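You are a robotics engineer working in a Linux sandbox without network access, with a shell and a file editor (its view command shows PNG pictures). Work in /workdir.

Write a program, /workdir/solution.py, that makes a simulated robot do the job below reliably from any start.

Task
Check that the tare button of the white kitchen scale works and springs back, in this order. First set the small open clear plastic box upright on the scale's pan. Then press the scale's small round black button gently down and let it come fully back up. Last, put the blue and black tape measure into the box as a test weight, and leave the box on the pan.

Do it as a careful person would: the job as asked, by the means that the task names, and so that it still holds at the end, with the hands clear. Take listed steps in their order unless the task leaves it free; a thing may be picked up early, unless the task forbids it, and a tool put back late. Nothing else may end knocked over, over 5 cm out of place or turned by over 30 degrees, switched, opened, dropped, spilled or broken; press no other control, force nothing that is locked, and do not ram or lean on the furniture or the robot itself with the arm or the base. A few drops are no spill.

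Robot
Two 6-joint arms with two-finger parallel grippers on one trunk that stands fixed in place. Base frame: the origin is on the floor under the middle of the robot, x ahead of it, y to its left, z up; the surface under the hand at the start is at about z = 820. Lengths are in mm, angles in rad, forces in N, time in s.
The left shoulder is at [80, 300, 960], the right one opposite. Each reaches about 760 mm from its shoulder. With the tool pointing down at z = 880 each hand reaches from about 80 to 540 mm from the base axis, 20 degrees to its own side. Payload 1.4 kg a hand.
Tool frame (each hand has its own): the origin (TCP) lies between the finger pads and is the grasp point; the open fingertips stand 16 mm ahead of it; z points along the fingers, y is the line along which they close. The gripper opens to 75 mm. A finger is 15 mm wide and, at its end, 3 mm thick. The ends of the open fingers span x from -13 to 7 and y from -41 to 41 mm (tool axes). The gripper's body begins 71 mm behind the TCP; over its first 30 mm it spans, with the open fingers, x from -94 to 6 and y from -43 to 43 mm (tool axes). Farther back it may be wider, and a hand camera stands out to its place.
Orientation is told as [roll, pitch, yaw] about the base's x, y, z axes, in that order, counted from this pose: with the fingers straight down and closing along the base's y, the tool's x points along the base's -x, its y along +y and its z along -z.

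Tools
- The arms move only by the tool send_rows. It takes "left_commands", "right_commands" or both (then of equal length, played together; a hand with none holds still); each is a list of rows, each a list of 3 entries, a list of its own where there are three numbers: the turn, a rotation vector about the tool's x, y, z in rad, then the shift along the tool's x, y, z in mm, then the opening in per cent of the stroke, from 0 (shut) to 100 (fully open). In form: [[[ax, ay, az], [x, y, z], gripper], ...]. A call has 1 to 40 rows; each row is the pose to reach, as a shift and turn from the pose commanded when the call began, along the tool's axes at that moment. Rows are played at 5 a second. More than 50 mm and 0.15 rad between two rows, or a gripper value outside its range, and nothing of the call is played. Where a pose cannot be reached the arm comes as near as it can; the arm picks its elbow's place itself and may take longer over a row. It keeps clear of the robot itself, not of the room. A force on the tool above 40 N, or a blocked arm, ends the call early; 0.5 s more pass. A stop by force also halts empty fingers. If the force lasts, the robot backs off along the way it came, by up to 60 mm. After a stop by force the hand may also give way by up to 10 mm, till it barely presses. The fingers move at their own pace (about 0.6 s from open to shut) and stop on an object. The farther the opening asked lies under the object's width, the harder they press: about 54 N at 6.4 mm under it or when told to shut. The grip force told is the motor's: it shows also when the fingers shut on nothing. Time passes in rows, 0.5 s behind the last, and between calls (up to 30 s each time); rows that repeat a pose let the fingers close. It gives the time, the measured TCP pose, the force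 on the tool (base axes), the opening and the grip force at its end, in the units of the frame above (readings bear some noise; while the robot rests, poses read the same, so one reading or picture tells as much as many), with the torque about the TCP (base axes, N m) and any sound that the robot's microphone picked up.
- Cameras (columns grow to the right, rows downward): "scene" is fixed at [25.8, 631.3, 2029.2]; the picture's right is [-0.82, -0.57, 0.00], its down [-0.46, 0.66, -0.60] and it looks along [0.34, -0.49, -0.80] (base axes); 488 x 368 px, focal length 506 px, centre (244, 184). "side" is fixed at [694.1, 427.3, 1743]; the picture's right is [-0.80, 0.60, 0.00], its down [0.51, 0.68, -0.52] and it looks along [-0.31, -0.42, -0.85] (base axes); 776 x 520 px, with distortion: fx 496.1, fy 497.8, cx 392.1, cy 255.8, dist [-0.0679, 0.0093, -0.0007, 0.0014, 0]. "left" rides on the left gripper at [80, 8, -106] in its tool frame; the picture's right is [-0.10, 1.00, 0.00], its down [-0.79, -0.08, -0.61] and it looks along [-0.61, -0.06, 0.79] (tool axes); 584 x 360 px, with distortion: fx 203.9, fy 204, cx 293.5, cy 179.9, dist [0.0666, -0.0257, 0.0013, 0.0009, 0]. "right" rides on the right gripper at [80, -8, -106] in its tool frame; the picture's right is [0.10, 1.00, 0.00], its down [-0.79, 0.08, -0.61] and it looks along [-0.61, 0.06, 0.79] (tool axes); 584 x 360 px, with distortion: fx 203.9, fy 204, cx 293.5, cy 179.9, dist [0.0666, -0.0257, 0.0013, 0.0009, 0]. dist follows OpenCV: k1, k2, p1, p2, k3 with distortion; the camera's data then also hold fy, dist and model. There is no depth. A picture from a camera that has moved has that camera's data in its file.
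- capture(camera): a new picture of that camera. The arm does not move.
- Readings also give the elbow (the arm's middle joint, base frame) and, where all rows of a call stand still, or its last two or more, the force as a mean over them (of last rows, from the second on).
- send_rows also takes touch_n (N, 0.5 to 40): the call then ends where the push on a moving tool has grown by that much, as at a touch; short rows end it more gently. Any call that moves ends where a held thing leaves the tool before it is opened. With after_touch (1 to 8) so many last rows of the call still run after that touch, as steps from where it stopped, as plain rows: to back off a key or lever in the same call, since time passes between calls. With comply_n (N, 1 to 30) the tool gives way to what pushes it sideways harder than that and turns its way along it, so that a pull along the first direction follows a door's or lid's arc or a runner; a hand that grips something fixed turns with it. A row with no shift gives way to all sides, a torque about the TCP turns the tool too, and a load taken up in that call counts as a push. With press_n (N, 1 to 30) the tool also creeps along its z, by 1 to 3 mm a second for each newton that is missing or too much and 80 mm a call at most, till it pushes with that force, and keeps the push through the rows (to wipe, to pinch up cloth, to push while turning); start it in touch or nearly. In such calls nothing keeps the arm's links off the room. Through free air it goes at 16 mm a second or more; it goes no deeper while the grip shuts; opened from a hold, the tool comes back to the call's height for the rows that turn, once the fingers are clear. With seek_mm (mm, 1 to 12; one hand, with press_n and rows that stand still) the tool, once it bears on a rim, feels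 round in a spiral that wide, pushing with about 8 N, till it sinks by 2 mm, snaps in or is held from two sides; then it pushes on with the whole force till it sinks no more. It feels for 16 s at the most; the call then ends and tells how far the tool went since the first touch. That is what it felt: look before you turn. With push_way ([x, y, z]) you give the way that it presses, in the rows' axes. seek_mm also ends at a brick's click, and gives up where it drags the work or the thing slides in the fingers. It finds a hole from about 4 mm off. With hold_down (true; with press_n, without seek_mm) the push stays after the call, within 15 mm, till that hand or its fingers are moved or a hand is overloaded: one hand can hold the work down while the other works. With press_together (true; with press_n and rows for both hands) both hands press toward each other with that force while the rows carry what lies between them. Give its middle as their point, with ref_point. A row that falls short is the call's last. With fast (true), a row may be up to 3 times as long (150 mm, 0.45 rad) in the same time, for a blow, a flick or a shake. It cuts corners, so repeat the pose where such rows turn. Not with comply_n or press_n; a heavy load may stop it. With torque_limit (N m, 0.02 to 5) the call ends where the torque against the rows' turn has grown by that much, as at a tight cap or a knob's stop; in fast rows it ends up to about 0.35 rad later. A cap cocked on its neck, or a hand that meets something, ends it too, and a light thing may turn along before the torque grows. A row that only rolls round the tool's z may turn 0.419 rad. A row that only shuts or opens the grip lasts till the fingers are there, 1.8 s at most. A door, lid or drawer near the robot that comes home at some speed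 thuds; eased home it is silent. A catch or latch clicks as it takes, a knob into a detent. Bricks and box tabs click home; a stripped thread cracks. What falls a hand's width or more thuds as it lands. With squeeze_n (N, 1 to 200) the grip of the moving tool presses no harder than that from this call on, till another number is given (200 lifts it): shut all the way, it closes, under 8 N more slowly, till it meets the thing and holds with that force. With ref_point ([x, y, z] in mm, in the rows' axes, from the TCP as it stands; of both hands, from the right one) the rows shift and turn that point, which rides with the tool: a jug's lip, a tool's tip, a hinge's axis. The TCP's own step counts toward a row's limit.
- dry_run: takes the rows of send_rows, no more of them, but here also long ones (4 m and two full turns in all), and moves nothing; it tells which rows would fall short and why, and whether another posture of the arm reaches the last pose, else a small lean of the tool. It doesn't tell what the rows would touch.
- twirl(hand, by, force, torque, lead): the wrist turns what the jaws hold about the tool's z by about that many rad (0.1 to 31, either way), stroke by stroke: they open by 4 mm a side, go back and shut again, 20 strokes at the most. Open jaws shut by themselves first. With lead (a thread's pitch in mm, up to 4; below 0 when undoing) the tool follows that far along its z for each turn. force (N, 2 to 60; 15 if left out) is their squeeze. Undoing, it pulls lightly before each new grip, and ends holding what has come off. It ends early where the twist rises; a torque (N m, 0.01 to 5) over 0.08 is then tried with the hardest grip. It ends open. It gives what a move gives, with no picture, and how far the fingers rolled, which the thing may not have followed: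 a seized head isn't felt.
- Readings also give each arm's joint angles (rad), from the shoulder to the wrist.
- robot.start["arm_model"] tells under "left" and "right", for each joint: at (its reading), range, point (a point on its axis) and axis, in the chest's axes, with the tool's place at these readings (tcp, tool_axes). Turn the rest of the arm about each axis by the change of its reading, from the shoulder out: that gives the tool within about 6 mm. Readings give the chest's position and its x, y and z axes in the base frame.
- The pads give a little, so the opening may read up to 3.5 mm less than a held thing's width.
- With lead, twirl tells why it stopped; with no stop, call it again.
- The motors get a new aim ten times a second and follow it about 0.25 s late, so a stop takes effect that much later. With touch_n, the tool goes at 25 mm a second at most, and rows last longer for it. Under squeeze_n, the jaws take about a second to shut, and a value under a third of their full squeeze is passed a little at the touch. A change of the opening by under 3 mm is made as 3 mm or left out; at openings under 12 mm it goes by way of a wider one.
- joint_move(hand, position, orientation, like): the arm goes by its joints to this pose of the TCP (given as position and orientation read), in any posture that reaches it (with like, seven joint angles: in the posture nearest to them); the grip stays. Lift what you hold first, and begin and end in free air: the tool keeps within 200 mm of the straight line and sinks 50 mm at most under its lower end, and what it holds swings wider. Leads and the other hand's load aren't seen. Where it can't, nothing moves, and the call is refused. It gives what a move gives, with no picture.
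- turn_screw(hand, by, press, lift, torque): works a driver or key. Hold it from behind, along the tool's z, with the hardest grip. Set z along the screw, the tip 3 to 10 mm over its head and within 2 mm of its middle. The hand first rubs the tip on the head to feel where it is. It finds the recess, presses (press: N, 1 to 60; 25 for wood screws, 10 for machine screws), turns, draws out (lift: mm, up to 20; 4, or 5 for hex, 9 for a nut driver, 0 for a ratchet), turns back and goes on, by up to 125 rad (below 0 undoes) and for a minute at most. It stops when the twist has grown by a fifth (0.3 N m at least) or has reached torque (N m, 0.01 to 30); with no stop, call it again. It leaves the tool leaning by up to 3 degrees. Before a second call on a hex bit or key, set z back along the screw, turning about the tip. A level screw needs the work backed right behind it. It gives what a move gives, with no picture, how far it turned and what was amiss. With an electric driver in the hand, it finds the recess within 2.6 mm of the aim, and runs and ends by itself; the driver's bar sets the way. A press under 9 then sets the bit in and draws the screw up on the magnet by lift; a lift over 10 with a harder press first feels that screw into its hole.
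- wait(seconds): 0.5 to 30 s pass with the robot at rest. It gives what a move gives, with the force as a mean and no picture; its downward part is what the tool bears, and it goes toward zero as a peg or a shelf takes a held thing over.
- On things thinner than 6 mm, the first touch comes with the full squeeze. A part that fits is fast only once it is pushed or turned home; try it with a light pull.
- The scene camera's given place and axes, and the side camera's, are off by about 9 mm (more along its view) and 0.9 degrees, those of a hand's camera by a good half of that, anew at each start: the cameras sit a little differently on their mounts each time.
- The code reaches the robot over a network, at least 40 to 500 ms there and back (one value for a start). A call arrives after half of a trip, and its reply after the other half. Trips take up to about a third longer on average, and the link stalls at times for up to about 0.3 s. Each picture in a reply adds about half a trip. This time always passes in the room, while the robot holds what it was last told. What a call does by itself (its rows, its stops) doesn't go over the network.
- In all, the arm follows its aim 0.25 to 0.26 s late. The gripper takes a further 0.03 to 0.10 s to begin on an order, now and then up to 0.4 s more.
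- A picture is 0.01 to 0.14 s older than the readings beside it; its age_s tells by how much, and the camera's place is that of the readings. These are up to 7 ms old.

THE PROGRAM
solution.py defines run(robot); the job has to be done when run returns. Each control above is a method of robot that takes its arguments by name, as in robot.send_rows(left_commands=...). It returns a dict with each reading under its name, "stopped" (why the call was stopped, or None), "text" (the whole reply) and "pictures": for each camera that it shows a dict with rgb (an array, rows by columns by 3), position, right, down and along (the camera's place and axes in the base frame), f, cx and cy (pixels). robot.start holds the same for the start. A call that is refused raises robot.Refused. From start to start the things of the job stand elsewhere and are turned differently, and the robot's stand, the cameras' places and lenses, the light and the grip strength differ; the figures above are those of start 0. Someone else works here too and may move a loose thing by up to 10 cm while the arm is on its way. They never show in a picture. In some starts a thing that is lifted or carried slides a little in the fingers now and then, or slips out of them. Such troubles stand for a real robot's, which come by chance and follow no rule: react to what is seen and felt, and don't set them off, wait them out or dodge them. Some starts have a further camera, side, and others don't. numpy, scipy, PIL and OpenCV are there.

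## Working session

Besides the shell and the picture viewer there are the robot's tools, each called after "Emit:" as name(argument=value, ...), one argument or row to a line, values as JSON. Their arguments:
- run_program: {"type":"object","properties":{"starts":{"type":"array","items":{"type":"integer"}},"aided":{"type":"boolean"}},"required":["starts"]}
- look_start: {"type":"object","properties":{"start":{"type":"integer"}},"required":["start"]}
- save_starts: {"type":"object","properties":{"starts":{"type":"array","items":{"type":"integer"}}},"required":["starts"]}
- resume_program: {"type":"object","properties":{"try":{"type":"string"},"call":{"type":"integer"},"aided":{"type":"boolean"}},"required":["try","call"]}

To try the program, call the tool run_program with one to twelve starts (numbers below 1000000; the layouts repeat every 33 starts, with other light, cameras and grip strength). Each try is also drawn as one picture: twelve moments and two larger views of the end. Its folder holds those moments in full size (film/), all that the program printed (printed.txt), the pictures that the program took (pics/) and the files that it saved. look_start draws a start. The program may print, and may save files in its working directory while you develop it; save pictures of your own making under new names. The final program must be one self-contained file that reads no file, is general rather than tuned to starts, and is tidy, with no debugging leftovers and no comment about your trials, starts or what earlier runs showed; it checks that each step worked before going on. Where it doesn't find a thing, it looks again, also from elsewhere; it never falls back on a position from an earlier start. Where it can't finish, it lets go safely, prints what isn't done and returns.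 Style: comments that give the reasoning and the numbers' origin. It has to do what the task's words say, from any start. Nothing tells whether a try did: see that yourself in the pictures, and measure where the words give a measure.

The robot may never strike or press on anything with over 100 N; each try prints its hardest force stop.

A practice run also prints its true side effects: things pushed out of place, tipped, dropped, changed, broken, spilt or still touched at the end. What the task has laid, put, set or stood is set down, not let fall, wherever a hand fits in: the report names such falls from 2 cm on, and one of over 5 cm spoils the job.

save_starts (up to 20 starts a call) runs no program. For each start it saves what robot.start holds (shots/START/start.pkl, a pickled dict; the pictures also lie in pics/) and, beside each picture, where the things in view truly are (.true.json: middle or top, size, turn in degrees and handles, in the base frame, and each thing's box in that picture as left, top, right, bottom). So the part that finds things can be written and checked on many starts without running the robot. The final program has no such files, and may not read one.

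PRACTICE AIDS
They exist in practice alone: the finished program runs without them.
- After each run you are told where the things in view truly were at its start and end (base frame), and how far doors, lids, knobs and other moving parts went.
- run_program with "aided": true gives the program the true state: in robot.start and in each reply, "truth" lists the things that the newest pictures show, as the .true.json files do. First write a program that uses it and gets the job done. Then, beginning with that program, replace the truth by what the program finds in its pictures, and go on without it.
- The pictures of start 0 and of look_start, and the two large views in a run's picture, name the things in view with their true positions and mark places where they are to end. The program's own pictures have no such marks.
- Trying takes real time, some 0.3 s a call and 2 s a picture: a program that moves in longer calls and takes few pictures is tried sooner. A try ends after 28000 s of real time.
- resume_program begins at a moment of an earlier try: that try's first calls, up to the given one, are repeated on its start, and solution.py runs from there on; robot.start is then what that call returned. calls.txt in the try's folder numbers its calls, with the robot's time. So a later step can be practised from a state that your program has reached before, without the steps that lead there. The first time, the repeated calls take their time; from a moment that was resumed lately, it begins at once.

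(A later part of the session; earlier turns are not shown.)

Emit:
run_program(
  starts=[515,516,517,518,519,520,521,522,524,525],
)

```text
start 515: the program ran to its end; ended at 349 s after 168 calls; force stops 0; side effects: none; picture: runs/039_start515/film.png
truly, at the start (base frame, mm): small lidded box middle [535.0, -270.0, 850.0], turned 108.0 degrees; kitchen scale pan top [536.0, -30.0, 838.0], turned -90.0 degrees; kitchen scale tare button middle [432.0, -85.0, 839.0], slid to -0.0 (shut 0.0, open 2.0); tape measure middle [485.0, 99.0, 853.0], turned 180.0 degrees; marker pen middle [488.0, 400.0, 829.0], turned 90.0 degrees; kitchen scale middle [518.0, -30.0, 829.0], turned -90.0 degrees; thread cone middle [795.0, 215.0, 879.0], turned 90.0 degrees; thread cone middle [795.0, 405.0, 879.0], turned 90.0 degrees; thread cone middle [820.0, 320.0, 879.0], turned 90.0 degrees
truly, at the end (base frame, mm): small lidded box middle [538.0, -29.0, 868.0], turned 171.0 degrees; kitchen scale pan top [536.0, -30.0, 838.0], turned -90.0 degrees; kitchen scale tare button middle [432.0, -85.0, 839.0], slid to -0.0 (shut 0.0, open 2.0); tape measure middle [539.0, -27.0, 875.0], turned 170.0 degrees; marker pen middle [488.0, 400.0, 829.0], turned 90.0 degrees
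truly, parts that move: kitchen scale tare button slides from 0 (shut) to 2 (open) mm: -0 at the start, -0 to 2 on the way, -0 at the end; top packing chest drawer slides from 0 (shut) to 368 (open) mm: 0 at the start, 0 to 0 on the way, 0 at the end
The tare button sprang back, and the display shows zero.
Done: the box is on the pan, tared, with the tape measure in it.

start 516: the program ran to its end; ended at 437 s after 196 calls; force stops 0; side effects: none; picture: runs/039_start516/film.png
truly, at the start (base frame, mm): small lidded box middle [551.0, -328.0, 850.0], turned 172.0 degrees; kitchen scale pan top [568.0, -134.0, 838.0], turned -90.0 degrees; kitchen scale tare button middle [464.0, -189.0, 839.0], slid to -0.0 (shut 0.0, open 2.0); tape measure middle [537.0, 4.0, 853.0], turned 60.0 degrees; marker pen middle [520.0, 296.0, 829.0], turned 90.0 degrees; thread cone middle [795.0, 215.0, 879.0], turned 90.0 degrees; thread cone middle [795.0, 405.0, 879.0], turned 90.0 degrees; thread cone middle [820.0, 320.0, 879.0], turned 90.0 degrees
truly, at the end (base frame, mm): small lidded box middle [568.0, -134.0, 868.0], turned -140.0 degrees; kitchen scale pan top [568.0, -134.0, 838.0], turned -90.0 degrees; kitchen scale tare button middle [464.0, -189.0, 839.0], slid to -0.0 (shut 0.0, open 2.0); tape measure middle [567.0, -132.0, 875.0], turned 41.0 degrees; marker pen middle [520.0, 296.0, 829.0], turned 90.0 degrees
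truly, parts that move: kitchen scale tare button slides from 0 (shut) to 2 (open) mm: -0 at the start, -0 to 2 on the way, -0 at the end; top packing chest drawer slides from 0 (shut) to 368 (open) mm: 0 at the start, 0 to 0 on the way, 0 at the end; desk lamp switch slides from 0 (shut) to 2 (open) mm: -0 at the start, -0 to -0 on the way, -0 at the end
Looking again, because the box seems to have been moved.
The tare button sprang back, and the display shows zero.
Done: the box is on the pan, tared, with the tape measure in it.

start 517: the program ran to its end; ended at 465 s after 210 calls; force stops 0; side effects: none; picture: runs/039_start517/film.png
truly, at the start (base frame, mm): small lidded box middle [538.0, -342.0, 850.0], turned 120.0 degrees; kitchen scale pan top [568.0, -13.0, 838.0], turned -90.0 degrees; kitchen scale tare button middle [464.0, -68.0, 839.0], slid to -0.0 (shut 0.0, open 2.0); tape measure middle [475.0, 223.0, 853.0], turned 164.0 degrees; marker pen middle [520.0, 417.0, 829.0], turned 90.0 degrees; kitchen scale middle [550.0, -13.0, 829.0], turned -90.0 degrees; thread cone middle [795.0, 265.0, 879.0], turned 90.0 degrees; thread cone middle [795.0, 455.0, 879.0], turned 90.0 degrees; thread cone middle [820.0, 370.0, 879.0], turned 90.0 degrees; thread cone middle [820.0, 180.0, 879.0], turned 90.0 degrees
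truly, at the end (base frame, mm): small lidded box middle [569.0, -12.0, 868.0], turned 149.0 degrees; kitchen scale pan top [568.0, -13.0, 838.0], turned -90.0 degrees; kitchen scale tare button middle [464.0, -68.0, 839.0], slid to -0.0 (shut 0.0, open 2.0); tape measure middle [571.0, -12.0, 875.0], turned 148.0 degrees; marker pen middle [520.0, 417.0, 829.0], turned 90.0 degrees
truly, parts that move: kitchen scale tare button slides from 0 (shut) to 2 (open) mm: -0 at the start, -0 to 2 on the way, -0 at the end; top packing chest drawer slides from 0 (shut) to 368 (open) mm: 0 at the start, 0 to 0 on the way, 0 at the end; right packing chest door turns from 0 (shut) to 108 (open) degrees: 0 at the start, 0 to 0 on the way, 0 at the end
Looking again, because the box seems to have been moved.
The tare button sprang back, and the display shows zero.
Done: the box is on the pan, tared, with the tape measure in it.

start 518: the program ran to its end; ended at 380 s after 190 calls; force stops 0; side effects: none; picture: runs/039_start518/film.png
truly, at the start (base frame, mm): small lidded box middle [532.0, -323.0, 850.0], turned -128.0 degrees; kitchen scale pan top [565.0, -30.0, 838.0], turned -90.0 degrees; kitchen scale tare button middle [461.0, -85.0, 839.0], slid to -0.0 (shut 0.0, open 2.0); tape measure middle [656.0, 251.0, 853.0], turned 122.0 degrees; marker pen middle [517.0, 400.0, 829.0], turned 90.0 degrees; thread cone middle [745.0, 215.0, 879.0], turned 90.0 degrees; kitchen scale middle [547.0, -30.0, 829.0], turned -90.0 degrees; thread cone middle [745.0, 405.0, 879.0], turned 90.0 degrees; thread cone middle [770.0, 320.0, 879.0], turned 90.0 degrees; thread cone middle [770.0, 130.0, 879.0], turned 90.0 degrees; desk lamp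 middle [651.0, -710.0, 1048.0], turned -70.0 degrees
truly, at the end (base frame, mm): small lidded box middle [568.0, -31.0, 868.0], turned 171.0 degrees; kitchen scale pan top [565.0, -30.0, 838.0], turned -90.0 degrees; kitchen scale tare button middle [461.0, -85.0, 839.0], slid to -0.0 (shut 0.0, open 2.0); tape measure middle [567.0, -33.0, 875.0], turned 172.0 degrees; marker pen middle [517.0, 400.0, 829.0], turned 90.0 degrees
truly, parts that move: kitchen scale tare button slides from 0 (shut) to 2 (open) mm: -0 at the start, -0 to 2 on the way, -0 at the end; top packing chest drawer slides from 0 (shut) to 368 (open) mm: 0 at the start, 0 to 0 on the way, 0 at the end
The tare button sprang back, and the display shows zero.
Done: the box is on the pan, tared, with the tape measure in it.

start 519: the program ran to its end; ended at 375 s after 177 calls; force stops 0; side effects: none; picture: runs/039_start519/film.png
truly, at the start (base frame, mm): small lidded box middle [424.0, -174.0, 850.0], turned 105.0 degrees; kitchen scale pan top [555.0, 20.0, 838.0], turned -90.0 degrees; kitchen scale tare button middle [451.0, -35.0, 839.0], slid to -0.0 (shut 0.0, open 2.0); tape measure middle [630.0, 205.0, 853.0], turned 42.0 degrees; marker pen middle [507.0, 450.0, 829.0], turned 90.0 degrees; kitchen scale middle [537.0, 20.0, 829.0], turned -90.0 degrees; thread cone middle [745.0, 265.0, 879.0], turned 90.0 degrees; top packing chest drawer middle [535.0, -50.0, 644.0], slid to 0.0 (shut 0.0, open 368.0); thread cone middle [770.0, 370.0, 879.0], turned 90.0 degrees; thread cone middle [745.0, 455.0, 879.0], turned 90.0 degrees; glass storage jar middle [767.0, -180.0, 886.0], turned 90.0 degrees; lid middle [767.0, -180.0, 954.0], turned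 90.0 degrees; thread cone middle [770.0, 180.0, 879.0], turned 90.0 degrees; desk lamp cord middle [779.0, -427.0, 848.0]; wide funnel middle [727.0, -20.0, 857.0], turned 90.0 degrees; desk lamp plug middle [838.0, -380.0, 980.0], turned -90.0 degrees
truly, at the end (base frame, mm): small lidded box middle [557.0, 17.0, 868.0], turned -176.0 degrees; kitchen scale pan top [555.0, 20.0, 838.0], turned -90.0 degrees; kitchen scale tare button middle [451.0, -35.0, 839.0], slid to -0.0 (shut 0.0, open 2.0); tape measure middle [558.0, 14.0, 875.0], turned 5.0 degrees; marker pen middle [507.0, 450.0, 829.0], turned 90.0 degrees
truly, parts that move: kitchen scale tare button slides from 0 (shut) to 2 (open) mm: -0 at the start, -0 to 2 on the way, -0 at the end; top packing chest drawer slides from 0 (shut) to 368 (open) mm: 0 at the start, 0 to 0 on the way, 0 at the end
The tare button sprang back, and the display shows zero.
Done: the box is on the pan, tared, with the tape measure in it.

start 520: the program ran to its end; ended at 461 s after 201 calls; force stops 0; side effects: none; picture: runs/039_start520/film.png
truly, at the start (base frame, mm): small lidded box middle [544.0, -374.0, 850.0], turned 87.0 degrees; kitchen scale pan top [568.0, -25.0, 838.0], turned -90.0 degrees; kitchen scale tare button middle [464.0, -80.0, 839.0], slid to -0.0 (shut 0.0, open 2.0); tape measure middle [482.0, 137.0, 853.0], turned 105.0 degrees; marker pen middle [520.0, 405.0, 829.0], turned 90.0 degrees; kitchen scale middle [550.0, -25.0, 829.0], turned -90.0 degrees; thread cone middle [795.0, 265.0, 879.0], turned 90.0 degrees; thread cone middle [795.0, 455.0, 879.0], turned 90.0 degrees; thread cone middle [820.0, 370.0, 879.0], turned 90.0 degrees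; thread cone middle [820.0, 180.0, 879.0], turned 90.0 degrees
truly, at the end (base frame, mm): small lidded box middle [565.0, -27.0, 868.0], turned 150.0 degrees; kitchen scale pan top [568.0, -25.0, 838.0], turned -90.0 degrees; kitchen scale tare button middle [464.0, -80.0, 839.0], slid to -0.0 (shut 0.0, open 2.0); tape measure middle [566.0, -30.0, 875.0], turned 149.0 degrees; marker pen middle [520.0, 405.0, 829.0], turned 90.0 degrees
truly, parts that move: kitchen scale tare button slides from 0 (shut) to 2 (open) mm: -0 at the start, -0 to 2 on the way, -0 at the end; desk lamp switch slides from 0 (shut) to 2 (open) mm: -0 at the start, -0 to -0 on the way, -0 at the end; top packing chest drawer slides from 0 (shut) to 368 (open) mm: 0 at the start, 0 to 0 on the way, 0 at the end
Looking again, because the box seems to have been moved.
The tare button sprang back, and the display shows zero.
Done: the box is on the pan, tared, with the tape measure in it.

start 521: the program ran to its end; ended at 465 s after 186 calls; force stops 0; side effects: none; picture: runs/039_start521/film.png
truly, at the start (base frame, mm): small lidded box middle [563.0, -213.0, 850.0], turned 55.0 degrees; kitchen scale pan top [618.0, -6.0, 838.0], turned -90.0 degrees; kitchen scale tare button middle [514.0, -61.0, 839.0], slid to -0.0 (shut 0.0, open 2.0); tape measure middle [501.0, 151.0, 853.0], turned 175.0 degrees; marker pen middle [570.0, 424.0, 829.0], turned 90.0 degrees; kitchen scale middle [600.0, -6.0, 829.0], turned -90.0 degrees; glass storage jar middle [830.0, -206.0, 886.0], turned 90.0 degrees; thread cone middle [845.0, 315.0, 879.0], turned 90.0 degrees; lid middle [830.0, -206.0, 954.0], turned 90.0 degrees
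truly, at the end (base frame, mm): small lidded box middle [625.0, -12.0, 868.0], turned -10.0 degrees; kitchen scale pan top [618.0, -6.0, 838.0], turned -90.0 degrees; kitchen scale tare button middle [514.0, -61.0, 839.0], slid to -0.0 (shut 0.0, open 2.0); tape measure middle [628.0, -13.0, 875.0], turned 169.0 degrees; marker pen middle [570.0, 424.0, 829.0], turned 90.0 degrees
truly, parts that move: kitchen scale tare button slides from 0 (shut) to 2 (open) mm: -0 at the start, -0 to 2 on the way, -0 at the end; top packing chest drawer slides from 0 (shut) to 368 (open) mm: 0 at the start, 0 to 0 on the way, 0 at the end; desk lamp switch slides from 0 (shut) to 2 (open) mm: -0 at the start, -0 to -0 on the way, -0 at the end
The tare button sprang back, and the display shows zero.
Done: the box is on the pan, tared, with the tape measure in it.

start 522: the program ran to its end; ended at 388 s after 166 calls; force stops 0; side effects: none; picture: runs/039_start522/film.png
truly, at the start (base frame, mm): small lidded box middle [671.0, -211.0, 850.0], turned -143.0 degrees; kitchen scale pan top [605.0, 20.0, 838.0], turned -90.0 degrees; kitchen scale tare button middle [501.0, -35.0, 839.0], slid to -0.0 (shut 0.0, open 2.0); tape measure middle [536.0, 152.0, 853.0], turned -152.0 degrees; marker pen middle [557.0, 450.0, 829.0], turned 90.0 degrees; kitchen scale middle [587.0, 20.0, 829.0], turned -90.0 degrees; top packing chest drawer middle [585.0, -50.0, 644.0], slid to 0.0 (shut 0.0, open 368.0); thread cone middle [795.0, 265.0, 879.0], turned 90.0 degrees; thread cone middle [795.0, 455.0, 879.0], turned 90.0 degrees; thread cone middle [820.0, 370.0, 879.0], turned 90.0 degrees; thread cone middle [820.0, 180.0, 879.0], turned 90.0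 degrees; glass storage jar middle [817.0, -180.0, 886.0], turned 90.0 degrees; lid middle [817.0, -180.0, 954.0], turned 90.0 degrees
truly, at the end (base frame, mm): small lidded box middle [605.0, 23.0, 868.0], turned -140.0 degrees; kitchen scale pan top [605.0, 20.0, 838.0], turned -90.0 degrees; kitchen scale tare button middle [501.0, -35.0, 839.0], slid to -0.0 (shut 0.0, open 2.0); tape measure middle [608.0, 27.0, 875.0], turned -142.0 degrees; marker pen middle [557.0, 450.0, 829.0], turned 90.0 degrees
truly, parts that move: kitchen scale tare button slides from 0 (shut) to 2 (open) mm: -0 at the start, -0 to 2 on the way, -0 at the end; top packing chest drawer slides from 0 (shut) to 368 (open) mm: 0 at the start, 0 to 0 on the way, 0 at the end
The tare button sprang back, and the display shows zero.
Done: the box is on the pan, tared, with the tape measure in it.

start 524: the program ran to its end; ended at 400 s after 190 calls; force stops 0; side effects: none; picture: runs/039_start524/film.png
truly, at the start (base frame, mm): small lidded box middle [598.0, -283.0, 850.0], turned -79.0 degrees; kitchen scale pan top [521.0, 20.0, 838.0], turned -90.0 degrees; kitchen scale tare button middle [417.0, -35.0, 839.0], slid to -0.0 (shut 0.0, open 2.0); tape measure middle [524.0, 242.0, 853.0], turned 114.0 degrees; marker pen middle [473.0, 450.0, 829.0], turned 90.0 degrees; kitchen scale middle [503.0, 20.0, 829.0], turned -90.0 degrees; glass storage jar middle [733.0, -180.0, 886.0], turned 90.0 degrees; lid middle [733.0, -180.0, 954.0], turned 90.0 degrees; top packing chest drawer middle [585.0, -50.0, 644.0], slid to 0.0 (shut 0.0, open 368.0); thread cone middle [795.0, 265.0, 879.0], turned 90.0 degrees; wide funnel middle [693.0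, -20.0, 857.0], turned 90.0 degrees; thread cone middle [795.0, 455.0, 879.0], turned 90.0 degrees; thread cone middle [820.0, 370.0, 879.0], turned 90.0 degrees; thread cone middle [820.0, 180.0, 879.0], turned 90.0 degrees
truly, at the end (base frame, mm): small lidded box middle [516.0, 23.0, 868.0], turned -40.0 degrees; kitchen scale pan top [521.0, 20.0, 838.0], turned -90.0 degrees; kitchen scale tare button middle [417.0, -35.0, 839.0], slid to -0.0 (shut 0.0, open 2.0); tape measure middle [512.0, 26.0, 875.0], turned 140.0 degrees; marker pen middle [473.0, 450.0, 829.0], turned 90.0 degrees
truly, parts that move: kitchen scale tare button slides from 0 (shut) to 2 (open) mm: -0 at the start, -0 to 2 on the way, -0 at the end; top packing chest drawer slides from 0 (shut) to 368 (open) mm: 0 at the start, 0 to 0 on the way, 0 at the end
The tare button sprang back, and the display shows zero.
Done: the box is on the pan, tared, with the tape measure in it.

start 525: the program ran to its end; ended at 382 s after 174 calls; force stops 0; side effects: none; picture: runs/039_start525/film.png
truly, at the start (base frame, mm): small lidded box middle [630.0, -211.0, 850.0], turned -175.0 degrees; kitchen scale pan top [618.0, -18.0, 838.0], turned -90.0 degrees; kitchen scale tare button middle [514.0, -73.0, 839.0], slid to -0.0 (shut 0.0, open 2.0); tape measure middle [519.0, 223.0, 853.0], turned 22.0 degrees; marker pen middle [570.0, 412.0, 829.0], turned 90.0 degrees; kitchen scale middle [600.0, -18.0, 829.0], turned -90.0 degrees; top packing chest drawer middle [635.0, -50.0, 644.0], slid to 0.0 (shut 0.0, open 368.0); glass storage jar middle [830.0, -218.0, 886.0], turned 90.0 degrees; lid middle [830.0, -218.0, 954.0], turned 90.0 degrees
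truly, at the end (base frame, mm): small lidded box middle [619.0, -18.0, 868.0], turned 160.0 degrees; kitchen scale pan top [618.0, -18.0, 838.0], turned -90.0 degrees; kitchen scale tare button middle [514.0, -73.0, 839.0], slid to -0.0 (shut 0.0, open 2.0); tape measure middle [616.0, -19.0, 875.0], turned -16.0 degrees; marker pen middle [570.0, 412.0, 829.0], turned 90.0 degrees
truly, parts that move: kitchen scale tare button slides from 0 (shut) to 2 (open) mm: -0 at the start, -0 to 2 on the way, -0 at the end; top packing chest drawer slides from 0 (shut) to 368 (open) mm: 0 at the start, 0 to 0 on the way, 0 at the end
The tare button sprang back, and the display shows zero.
Done: the box is on the pan, tared, with the tape measure in it.
```

View /workdir/runs/039_start516/film.png

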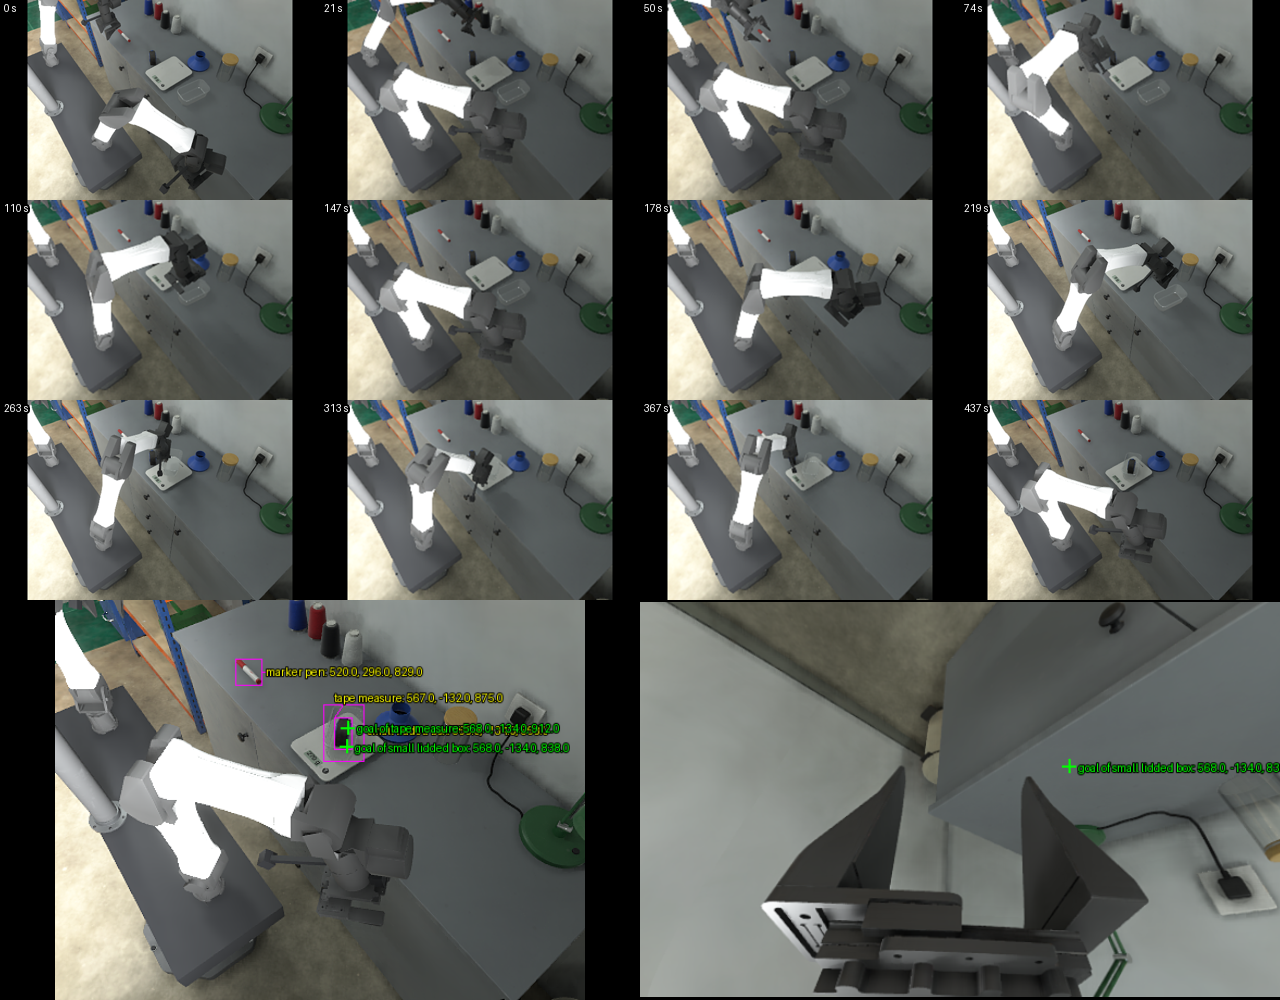

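```bash
cd /workdir; ls runs/039_start516/film; python - <<'EOF'
import cv2,glob,numpy as np
rows=[]
for s in (516,517,520):
    f=sorted(glob.glob(f'runs/039_start{s}/film/*.png')); print([x.split('/')[-1] for x in f])
    rows.append(np.hstack([cv2.resize(cv2.imread(x)[40:400,200:600],(400,360)) for x in (f[0],f[4],f[5],f[6])]))
cv2.imwrite('dev/z.png',np.vstack(rows))
EOF
```

```text
00_0s.png
01_21s.png
02_50s.png
03_74s.png
04_110s.png
05_147s.png
06_178s.png
07_219s.png
08_263s.png
09_313s.png
10_367s.png
11_437s.png
['00_0s.png', '01_21s.png', '02_50s.png', '03_74s.png', '04_110s.png', '05_147s.png', '06_178s.png', '07_219s.png', '08_263s.png', '09_313s.png', '10_367s.png', '11_437s.png']
['00_0s.png', '01_23s.png', '02_50s.png', '03_72s.png', '04_113s.png', '05_152s.png', '06_184s.png', '07_223s.png', '08_274s.png', '09_334s.png', '10_382s.png', '11_465s.png']
['00_0s.png', '01_21s.png', '02_52s.png', '03_74s.png', '04_125s.png', '05_160s.png', '06_190s.png', '07_236s.png', '08_277s.png', '09_332s.png', '10_386s.png', '11_461s.png']
```

View /workdir/dev/z.png

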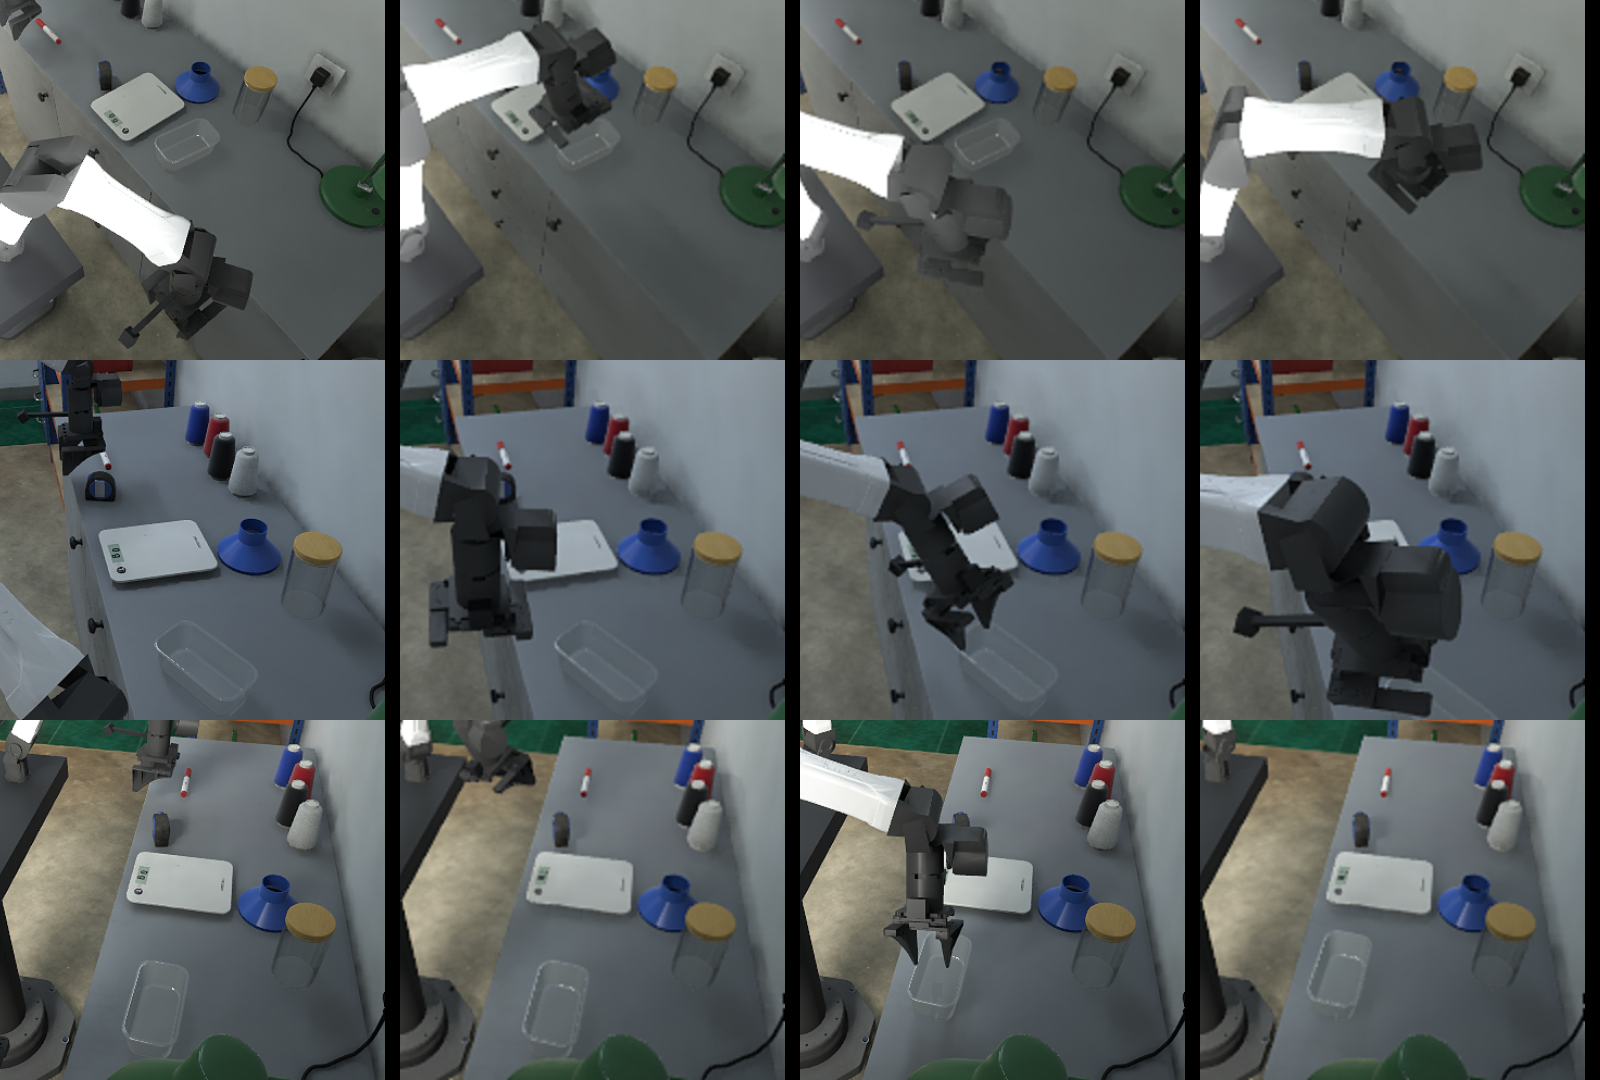

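Emit:
run_program(
  starts=[526,527,528,529,530,531,532,533,534,535],
)

```text
start 526: the program ran to its end; ended at 417 s after 199 calls; force stops 0; side effects: none; picture: runs/040_start526/film.png
truly, at the start (base frame, mm): small lidded box middle [613.0, -160.0, 850.0], turned 91.0 degrees; kitchen scale pan top [518.0, 65.0, 838.0], turned -90.0 degrees; kitchen scale tare button middle [414.0, 10.0, 839.0], slid to -0.0 (shut 0.0, open 2.0); tape measure middle [419.0, 303.0, 853.0], turned 101.0 degrees; marker pen middle [470.0, 495.0, 829.0], turned 90.0 degrees; kitchen scale middle [500.0, 65.0, 829.0], turned -90.0 degrees; thread cone middle [745.0, 265.0, 879.0], turned 90.0 degrees; glass storage jar middle [730.0, -135.0, 886.0], turned 90.0 degrees; top packing chest drawer middle [535.0, -50.0, 644.0], slid to 0.0 (shut 0.0, open 368.0); lid middle [730.0, -135.0, 954.0], turned 90.0 degrees; thread cone middle [770.0, 370.0, 879.0], turned 90.0 degrees; thread cone middle [745.0, 455.0, 879.0], turned 90.0 degrees; thread cone middle [770.0, 180.0, 879.0], turned 90.0 degrees; desk lamp cord middle [779.0, -427.0, 848.0]; wide funnel middle [690.0, 25.0, 857.0], turned 90.0 degrees; desk lamp plug middle [838.0, -380.0, 980.0], turned -90.0 degrees
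truly, at the end (base frame, mm): small lidded box middle [519.0, 67.0, 868.0], turned 100.0 degrees; kitchen scale pan top [518.0, 65.0, 838.0], turned -90.0 degrees; kitchen scale tare button middle [414.0, 10.0, 839.0], slid to -0.0 (shut 0.0, open 2.0); tape measure middle [517.0, 65.0, 875.0], turned 100.0 degrees; marker pen middle [470.0, 495.0, 829.0], turned 90.0 degrees
truly, parts that move: kitchen scale tare button slides from 0 (shut) to 2 (open) mm: -0 at the start, -0 to 2 on the way, -0 at the end; top packing chest drawer slides from 0 (shut) to 368 (open) mm: 0 at the start, 0 to 0 on the way, 0 at the end
Looking again, because the box seems to have been moved.
The tare button sprang back, and the display shows zero.
Done: the box is on the pan, tared, with the tape measure in it.

start 527: the program ran to its end; ended at 388 s after 175 calls; force stops 0; side effects: none; picture: runs/040_start527/film.png
truly, at the start (base frame, mm): small lidded box middle [607.0, -395.0, 850.0], turned -175.0 degrees; kitchen scale pan top [618.0, -82.0, 838.0], turned -90.0 degrees; kitchen scale tare button middle [514.0, -137.0, 839.0], slid to -0.0 (shut 0.0, open 2.0); tape measure middle [575.0, 124.0, 853.0], turned 1.0 degrees; marker pen middle [570.0, 348.0, 829.0], turned 90.0 degrees; kitchen scale middle [600.0, -82.0, 829.0], turned -90.0 degrees; thread cone middle [845.0, 265.0, 879.0], turned 90.0 degrees
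truly, at the end (base frame, mm): small lidded box middle [621.0, -80.0, 868.0], turned 160.0 degrees; kitchen scale pan top [618.0, -82.0, 838.0], turned -90.0 degrees; tape measure middle [609.0, -78.0, 875.0], turned -21.0 degrees; marker pen middle [570.0, 348.0, 829.0], turned 90.0 degrees
truly, parts that move: kitchen scale tare button slides from 0 (shut) to 2 (open) mm: -0 at the start, -0 to 2 on the way, -0 at the end; top packing chest drawer slides from 0 (shut) to 368 (open) mm: 0 at the start, 0 to 0 on the way, 0 at the end; desk lamp switch slides from 0 (shut) to 2 (open) mm: -0 at the start, -0 to -0 on the way, -0 at the end
The tare button sprang back, and the display shows zero.
Done: the box is on the pan, tared, with the tape measure in it.

start 528: the program ran to its end; ended at 376 s after 181 calls; force stops 0; side effects: none; picture: runs/040_start528/film.png
truly, at the start (base frame, mm): small lidded box middle [534.0, -248.0, 850.0], turned -111.0 degrees; kitchen scale pan top [525.0, 70.0, 838.0], turned -90.0 degrees; kitchen scale tare button middle [421.0, 15.0, 839.0], slid to -0.0 (shut 0.0, open 2.0); tape measure middle [542.0, 339.0, 853.0], turned -75.0 degrees; marker pen middle [477.0, 500.0, 829.0], turned 90.0 degrees; kitchen scale middle [507.0, 70.0, 829.0], turned -90.0 degrees; glass storage jar middle [737.0, -130.0, 886.0], turned 90.0 degrees; lid middle [737.0, -130.0, 954.0], turned 90.0 degrees; thread cone middle [795.0, 315.0, 879.0], turned 90.0 degrees; wide funnel middle [697.0, 30.0, 857.0], turned 90.0 degrees; top packing chest drawer middle [585.0, 0.0, 644.0], slid to 0.0 (shut 0.0, open 368.0); thread cone middle [820.0, 230.0, 879.0], turned 90.0 degrees; desk lamp cord middle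 [829.0, -377.0, 848.0]; thread cone middle [820.0, 420.0, 879.0], turned 90.0 degrees; thread cone middle [795.0, 505.0, 879.0], turned 90.0 degrees
truly, at the end (base frame, mm): small lidded box middle [529.0, 72.0, 868.0], turned -79.0 degrees; kitchen scale pan top [525.0, 70.0, 838.0], turned -90.0 degrees; kitchen scale tare button middle [421.0, 15.0, 839.0], slid to -0.0 (shut 0.0, open 2.0); tape measure middle [524.0, 74.0, 875.0], turned -80.0 degrees; marker pen middle [477.0, 500.0, 829.0], turned 90.0 degrees
truly, parts that move: kitchen scale tare button slides from 0 (shut) to 2 (open) mm: -0 at the start, -0 to 2 on the way, -0 at the end; top packing chest drawer slides from 0 (shut) to 368 (open) mm: 0 at the start, 0 to 0 on the way, 0 at the end
The tare button sprang back, and the display shows zero.
Done: the box is on the pan, tared, with the tape measure in it.

start 529: the program ran to its end; ended at 501 s after 222 calls; force stops 0; side effects: none; picture: runs/040_start529/film.png
truly, at the start (base frame, mm): small lidded box middle [532.0, -213.0, 850.0], turned -125.0 degrees; kitchen scale pan top [518.0, 26.0, 838.0], turned -90.0 degrees; kitchen scale tare button middle [414.0, -29.0, 839.0], slid to -0.0 (shut 0.0, open 2.0); tape measure middle [582.0, 246.0, 853.0], turned -171.0 degrees; marker pen middle [470.0, 456.0, 829.0], turned 90.0 degrees; kitchen scale middle [500.0, 26.0, 829.0], turned -90.0 degrees; top packing chest drawer middle [535.0, -100.0, 644.0], slid to 0.0 (shut 0.0, open 368.0); glass storage jar middle [730.0, -174.0, 886.0], turned 90.0 degrees; lid middle [730.0, -174.0, 954.0], turned 90.0 degrees; thread cone middle [745.0, 215.0, 879.0], turned 90.0 degrees; thread cone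 middle [745.0, 405.0, 879.0], turned 90.0 degrees; thread cone middle [770.0, 320.0, 879.0], turned 90.0 degrees; wide funnel middle [690.0, -14.0, 857.0], turned 90.0 degrees; thread cone middle [770.0, 130.0, 879.0], turned 90.0 degrees; desk lamp cord middle [779.0, -477.0, 848.0]
truly, at the end (base frame, mm): small lidded box middle [520.0, 25.0, 868.0], turned 179.0 degrees; kitchen scale pan top [518.0, 26.0, 838.0], turned -90.0 degrees; kitchen scale tare button middle [414.0, -29.0, 839.0], slid to -0.0 (shut 0.0, open 2.0); tape measure middle [523.0, 27.0, 875.0], turned 179.0 degrees; marker pen middle [470.0, 456.0, 829.0], turned 90.0 degrees
truly, parts that move: kitchen scale tare button slides from 0 (shut) to 2 (open) mm: -0 at the start, -0 to 2 on the way, -0 at the end; top packing chest drawer slides from 0 (shut) to 368 (open) mm: 0 at the start, 0 to 0 on the way, 0 at the end
Looking again, because the box seems to have been moved.
The tare button sprang back, and the display shows zero.
Done: the box is on the pan, tared, with the tape measure in it.

start 530: the program ran to its end; ended at 357 s after 165 calls; force stops 0; side effects: none; picture: runs/040_start530/film.png
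truly, at the start (base frame, mm): small lidded box middle [596.0, -310.0, 850.0], turned 50.0 degrees; kitchen scale pan top [618.0, -60.0, 838.0], turned -90.0 degrees; kitchen scale tare button middle [514.0, -115.0, 839.0], slid to -0.0 (shut 0.0, open 2.0); tape measure middle [580.0, 119.0, 853.0], turned -135.0 degrees; marker pen middle [570.0, 370.0, 829.0], turned 90.0 degrees; kitchen scale middle [600.0, -60.0, 829.0], turned -90.0 degrees; top packing chest drawer middle [635.0, -50.0, 644.0], slid to 0.0 (shut 0.0, open 368.0); glass storage jar middle [830.0, -260.0, 886.0], turned 90.0 degrees; lid middle [830.0, -260.0, 954.0], turned 90.0 degrees; wide funnel middle [790.0, -100.0, 857.0], turned 90.0 degrees
truly, at the end (base frame, mm): small lidded box middle [622.0, -58.0, 868.0], turned 50.0 degrees; kitchen scale pan top [618.0, -60.0, 838.0], turned -90.0 degrees; kitchen scale tare button middle [514.0, -115.0, 839.0], slid to -0.0 (shut 0.0, open 2.0); tape measure middle [621.0, -59.0, 875.0], turned -131.0 degrees; marker pen middle [570.0, 370.0, 829.0], turned 90.0 degrees
truly, parts that move: kitchen scale tare button slides from 0 (shut) to 2 (open) mm: -0 at the start, -0 to 2 on the way, -0 at the end; top packing chest drawer slides from 0 (shut) to 368 (open) mm: 0 at the start, 0 to 0 on the way, 0 at the end
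The tare button sprang back, and the display shows zero.
Done: the box is on the pan, tared, with the tape measure in it.

start 531: the program ran to its end; ended at 411 s after 186 calls; force stops 0; side effects: none; picture: runs/040_start531/film.png
truly, at the start (base frame, mm): small lidded box middle [636.0, -291.0, 850.0], turned 102.0 degrees; kitchen scale pan top [690.0, 20.0, 838.0], turned -90.0 degrees; kitchen scale tare button middle [586.0, -35.0, 839.0], slid to -0.0 (shut 0.0, open 2.0); tape measure middle [659.0, 264.0, 853.0], turned -146.0 degrees; marker pen middle [642.0, 450.0, 829.0], turned 90.0 degrees; kitchen scale middle [672.0, 20.0, 829.0], turned -90.0 degrees; top packing chest drawer middle [635.0, -50.0, 644.0], slid to 0.0 (shut 0.0, open 368.0); thread cone middle [845.0, 265.0, 879.0], turned 90.0 degrees
truly, at the end (base frame, mm): small lidded box middle [678.0, 13.0, 868.0], turned 149.0 degrees; kitchen scale pan top [690.0, 20.0, 838.0], turned -90.0 degrees; kitchen scale tare button middle [586.0, -35.0, 839.0], slid to -0.0 (shut 0.0, open 2.0); tape measure middle [679.0, 8.0, 875.0], turned 149.0 degrees
truly, parts that move: kitchen scale tare button slides from 0 (shut) to 2 (open) mm: -0 at the start, -0 to 2 on the way, -0 at the end; top packing chest drawer slides from 0 (shut) to 368 (open) mm: 0 at the start, 0 to 0 on the way, 0 at the end
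The tare button sprang back, and the display shows zero.
Done: the box is on the pan, tared, with the tape measure in it.

start 532: the program ran to its end; ended at 408 s after 179 calls; force stops 0; side effects: none; picture: runs/040_start532/film.png
truly, at the start (base frame, mm): small lidded box middle [573.0, -191.0, 850.0], turned -2.0 degrees; kitchen scale pan top [518.0, 42.0, 838.0], turned -90.0 degrees; kitchen scale tare button middle [414.0, -13.0, 839.0], slid to -0.0 (shut 0.0, open 2.0); tape measure middle [562.0, 198.0, 853.0], turned -97.0 degrees; marker pen middle [470.0, 472.0, 829.0], turned 90.0 degrees; kitchen scale middle [500.0, 42.0, 829.0], turned -90.0 degrees; thread cone middle [745.0, 315.0, 879.0], turned 90.0 degrees; glass storage jar middle [730.0, -158.0, 886.0], turned 90.0 degrees; lid middle [730.0, -158.0, 954.0], turned 90.0 degrees; thread cone middle [770.0, 230.0, 879.0], turned 90.0 degrees; desk lamp cord middle [779.0, -377.0, 848.0]; thread cone middle [770.0, 420.0, 879.0], turned 90.0 degrees; thread cone middle [745.0, 505.0, 879.0], turned 90.0 degrees; top packing chest drawer middle [535.0, 0.0, 644.0], slid to 0.0 (shut 0.0, open 368.0); wide funnel middle [690.0, 2.0, 857.0], turned 90.0 degrees; desk lamp middle [651.0, -610.0, 1048.0], turned -70.0 degrees
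truly, at the end (base frame, mm): small lidded box middle [517.0, 43.0, 868.0], turned -30.0 degrees; kitchen scale pan top [518.0, 42.0, 838.0], turned -90.0 degrees; kitchen scale tare button middle [414.0, -13.0, 839.0], slid to -0.0 (shut 0.0, open 2.0); tape measure middle [519.0, 43.0, 875.0], turned -31.0 degrees; marker pen middle [470.0, 472.0, 829.0], turned 90.0 degrees
truly, parts that move: kitchen scale tare button slides from 0 (shut) to 2 (open) mm: -0 at the start, -0 to 2 on the way, -0 at the end; top packing chest drawer slides from 0 (shut) to 368 (open) mm: 0 at the start, 0 to 0 on the way, 0 at the end; desk lamp switch slides from 0 (shut) to 2 (open) mm: -0 at the start, -0 to -0 on the way, -0 at the end
The tare button sprang back, and the display shows zero.
Done: the box is on the pan, tared, with the tape measure in it.

start 533: the program ran to its end; ended at 452 s after 201 calls; force stops 0; side effects: none; picture: runs/040_start533/film.png
truly, at the start (base frame, mm): small lidded box middle [591.0, -204.0, 850.0], turned -134.0 degrees; kitchen scale pan top [568.0, 29.0, 838.0], turned -90.0 degrees; kitchen scale tare button middle [464.0, -26.0, 839.0], slid to -0.0 (shut 0.0, open 2.0); tape measure middle [480.0, 195.0, 853.0], turned 3.0 degrees; marker pen middle [520.0, 459.0, 829.0], turned 90.0 degrees; kitchen scale middle [550.0, 29.0, 829.0], turned -90.0 degrees; top packing chest drawer middle [585.0, -100.0, 644.0], slid to 0.0 (shut 0.0, open 368.0); glass storage jar middle [780.0, -171.0, 886.0], turned 90.0 degrees; thread cone middle [795.0, 215.0, 879.0], turned 90.0 degrees; lid middle [780.0, -171.0, 954.0], turned 90.0 degrees; thread cone middle [795.0, 405.0, 879.0], turned 90.0 degrees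; thread cone middle [820.0, 320.0, 879.0], turned 90.0 degrees; wide funnel middle [740.0, -11.0, 857.0], turned 90.0 degrees
truly, at the end (base frame, mm): small lidded box middle [566.0, 31.0, 868.0], turned 171.0 degrees; kitchen scale pan top [568.0, 29.0, 838.0], turned -90.0 degrees; kitchen scale tare button middle [464.0, -26.0, 839.0], slid to -0.0 (shut 0.0, open 2.0); tape measure middle [560.0, 34.0, 875.0], turned -9.0 degrees; marker pen middle [520.0, 459.0, 829.0], turned 90.0 degrees
truly, parts that move: kitchen scale tare button slides from 0 (shut) to 2 (open) mm: -0 at the start, -0 to 2 on the way, -0 at the end; top packing chest drawer slides from 0 (shut) to 368 (open) mm: 0 at the start, 0 to 0 on the way, 0 at the end
Looking again, because the box seems to have been moved.
The tare button sprang back, and the display shows zero.
Done: the box is on the pan, tared, with the tape measure in it.

start 534: the program ran to its end; ended at 537 s after 220 calls; force stops 0; side effects: none; picture: runs/040_start534/film.png
truly, at the start (base frame, mm): small lidded box middle [526.0, -284.0, 850.0], turned 121.0 degrees; kitchen scale pan top [585.0, -30.0, 838.0], turned -90.0 degrees; kitchen scale tare button middle [481.0, -85.0, 839.0], slid to -0.0 (shut 0.0, open 2.0); tape measure middle [601.0, 309.0, 853.0], turned -70.0 degrees; marker pen middle [537.0, 400.0, 829.0], turned 90.0 degrees; kitchen scale middle [567.0, -30.0, 829.0], turned -90.0 degrees
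truly, at the end (base frame, mm): small lidded box middle [584.0, -34.0, 868.0], turned 150.0 degrees; kitchen scale pan top [585.0, -30.0, 838.0], turned -90.0 degrees; kitchen scale tare button middle [481.0, -85.0, 839.0], slid to -0.0 (shut 0.0, open 2.0); tape measure middle [590.0, -38.0, 875.0], turned -30.0 degrees; marker pen middle [537.0, 400.0, 829.0], turned 90.0 degrees
truly, parts that move: kitchen scale tare button slides from 0 (shut) to 2 (open) mm: -0 at the start, -0 to 2 on the way, -0 at the end; top packing chest drawer slides from 0 (shut) to 368 (open) mm: 0 at the start, 0 to 0 on the way, 0 at the end
The tare button sprang back, and the display shows zero.
Looking again, because the left arm stopped: stopped in row 5 (left hand): the held thing left the tool; the commanded pose is now the measured one.
Done: the box is on the pan, tared, with the tape measure in it.

start 535: the program ran to its end; ended at 371 s after 168 calls; force stops 0; side effects: none; picture: runs/040_start535/film.png
truly, at the start (base frame, mm): small lidded box middle [526.0, -282.0, 850.0], turned 154.0 degrees; kitchen scale pan top [518.0, -65.0, 838.0], turned -90.0 degrees; kitchen scale tare button middle [414.0, -120.0, 839.0], slid to -0.0 (shut 0.0, open 2.0); tape measure middle [567.0, 158.0, 853.0], turned -32.0 degrees; marker pen middle [470.0, 365.0, 829.0], turned 90.0 degrees; thread cone middle [745.0, 265.0, 879.0], turned 90.0 degrees; thread cone middle [770.0, 370.0, 879.0], turned 90.0 degrees; kitchen scale middle [500.0, -65.0, 829.0], turned -90.0 degrees; thread cone middle [745.0, 455.0, 879.0], turned 90.0 degrees; thread cone middle [770.0, 180.0, 879.0], turned 90.0 degrees; desk lamp middle [651.0, -660.0, 1048.0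], turned -70.0 degrees; top packing chest drawer middle [535.0, -50.0, 644.0], slid to 0.0 (shut 0.0, open 368.0)
truly, at the end (base frame, mm): small lidded box middle [520.0, -64.0, 868.0], turned 149.0 degrees; kitchen scale pan top [518.0, -65.0, 838.0], turned -90.0 degrees; kitchen scale tare button middle [414.0, -120.0, 839.0], slid to -0.0 (shut 0.0, open 2.0); tape measure middle [517.0, -62.0, 875.0], turned -29.0 degrees; marker pen middle [470.0, 365.0, 829.0], turned 90.0 degrees
truly, parts that move: kitchen scale tare button slides from 0 (shut) to 2 (open) mm: -0 at the start, -0 to 2 on the way, -0 at the end; top packing chest drawer slides from 0 (shut) to 368 (open) mm: 0 at the start, 0 to 0 on the way, 0 at the end; desk lamp switch slides from 0 (shut) to 2 (open) mm: -0 at the start, -0 to -0 on the way, -0 at the end
The tare button sprang back, and the display shows zero.
Done: the box is on the pan, tared, with the tape measure in it.
```

Emit:
run_program(
  starts=[16,28],
)

```text
start 16: the simulator could not run this start; take another

start 28: the simulator could not run this start; take another
```

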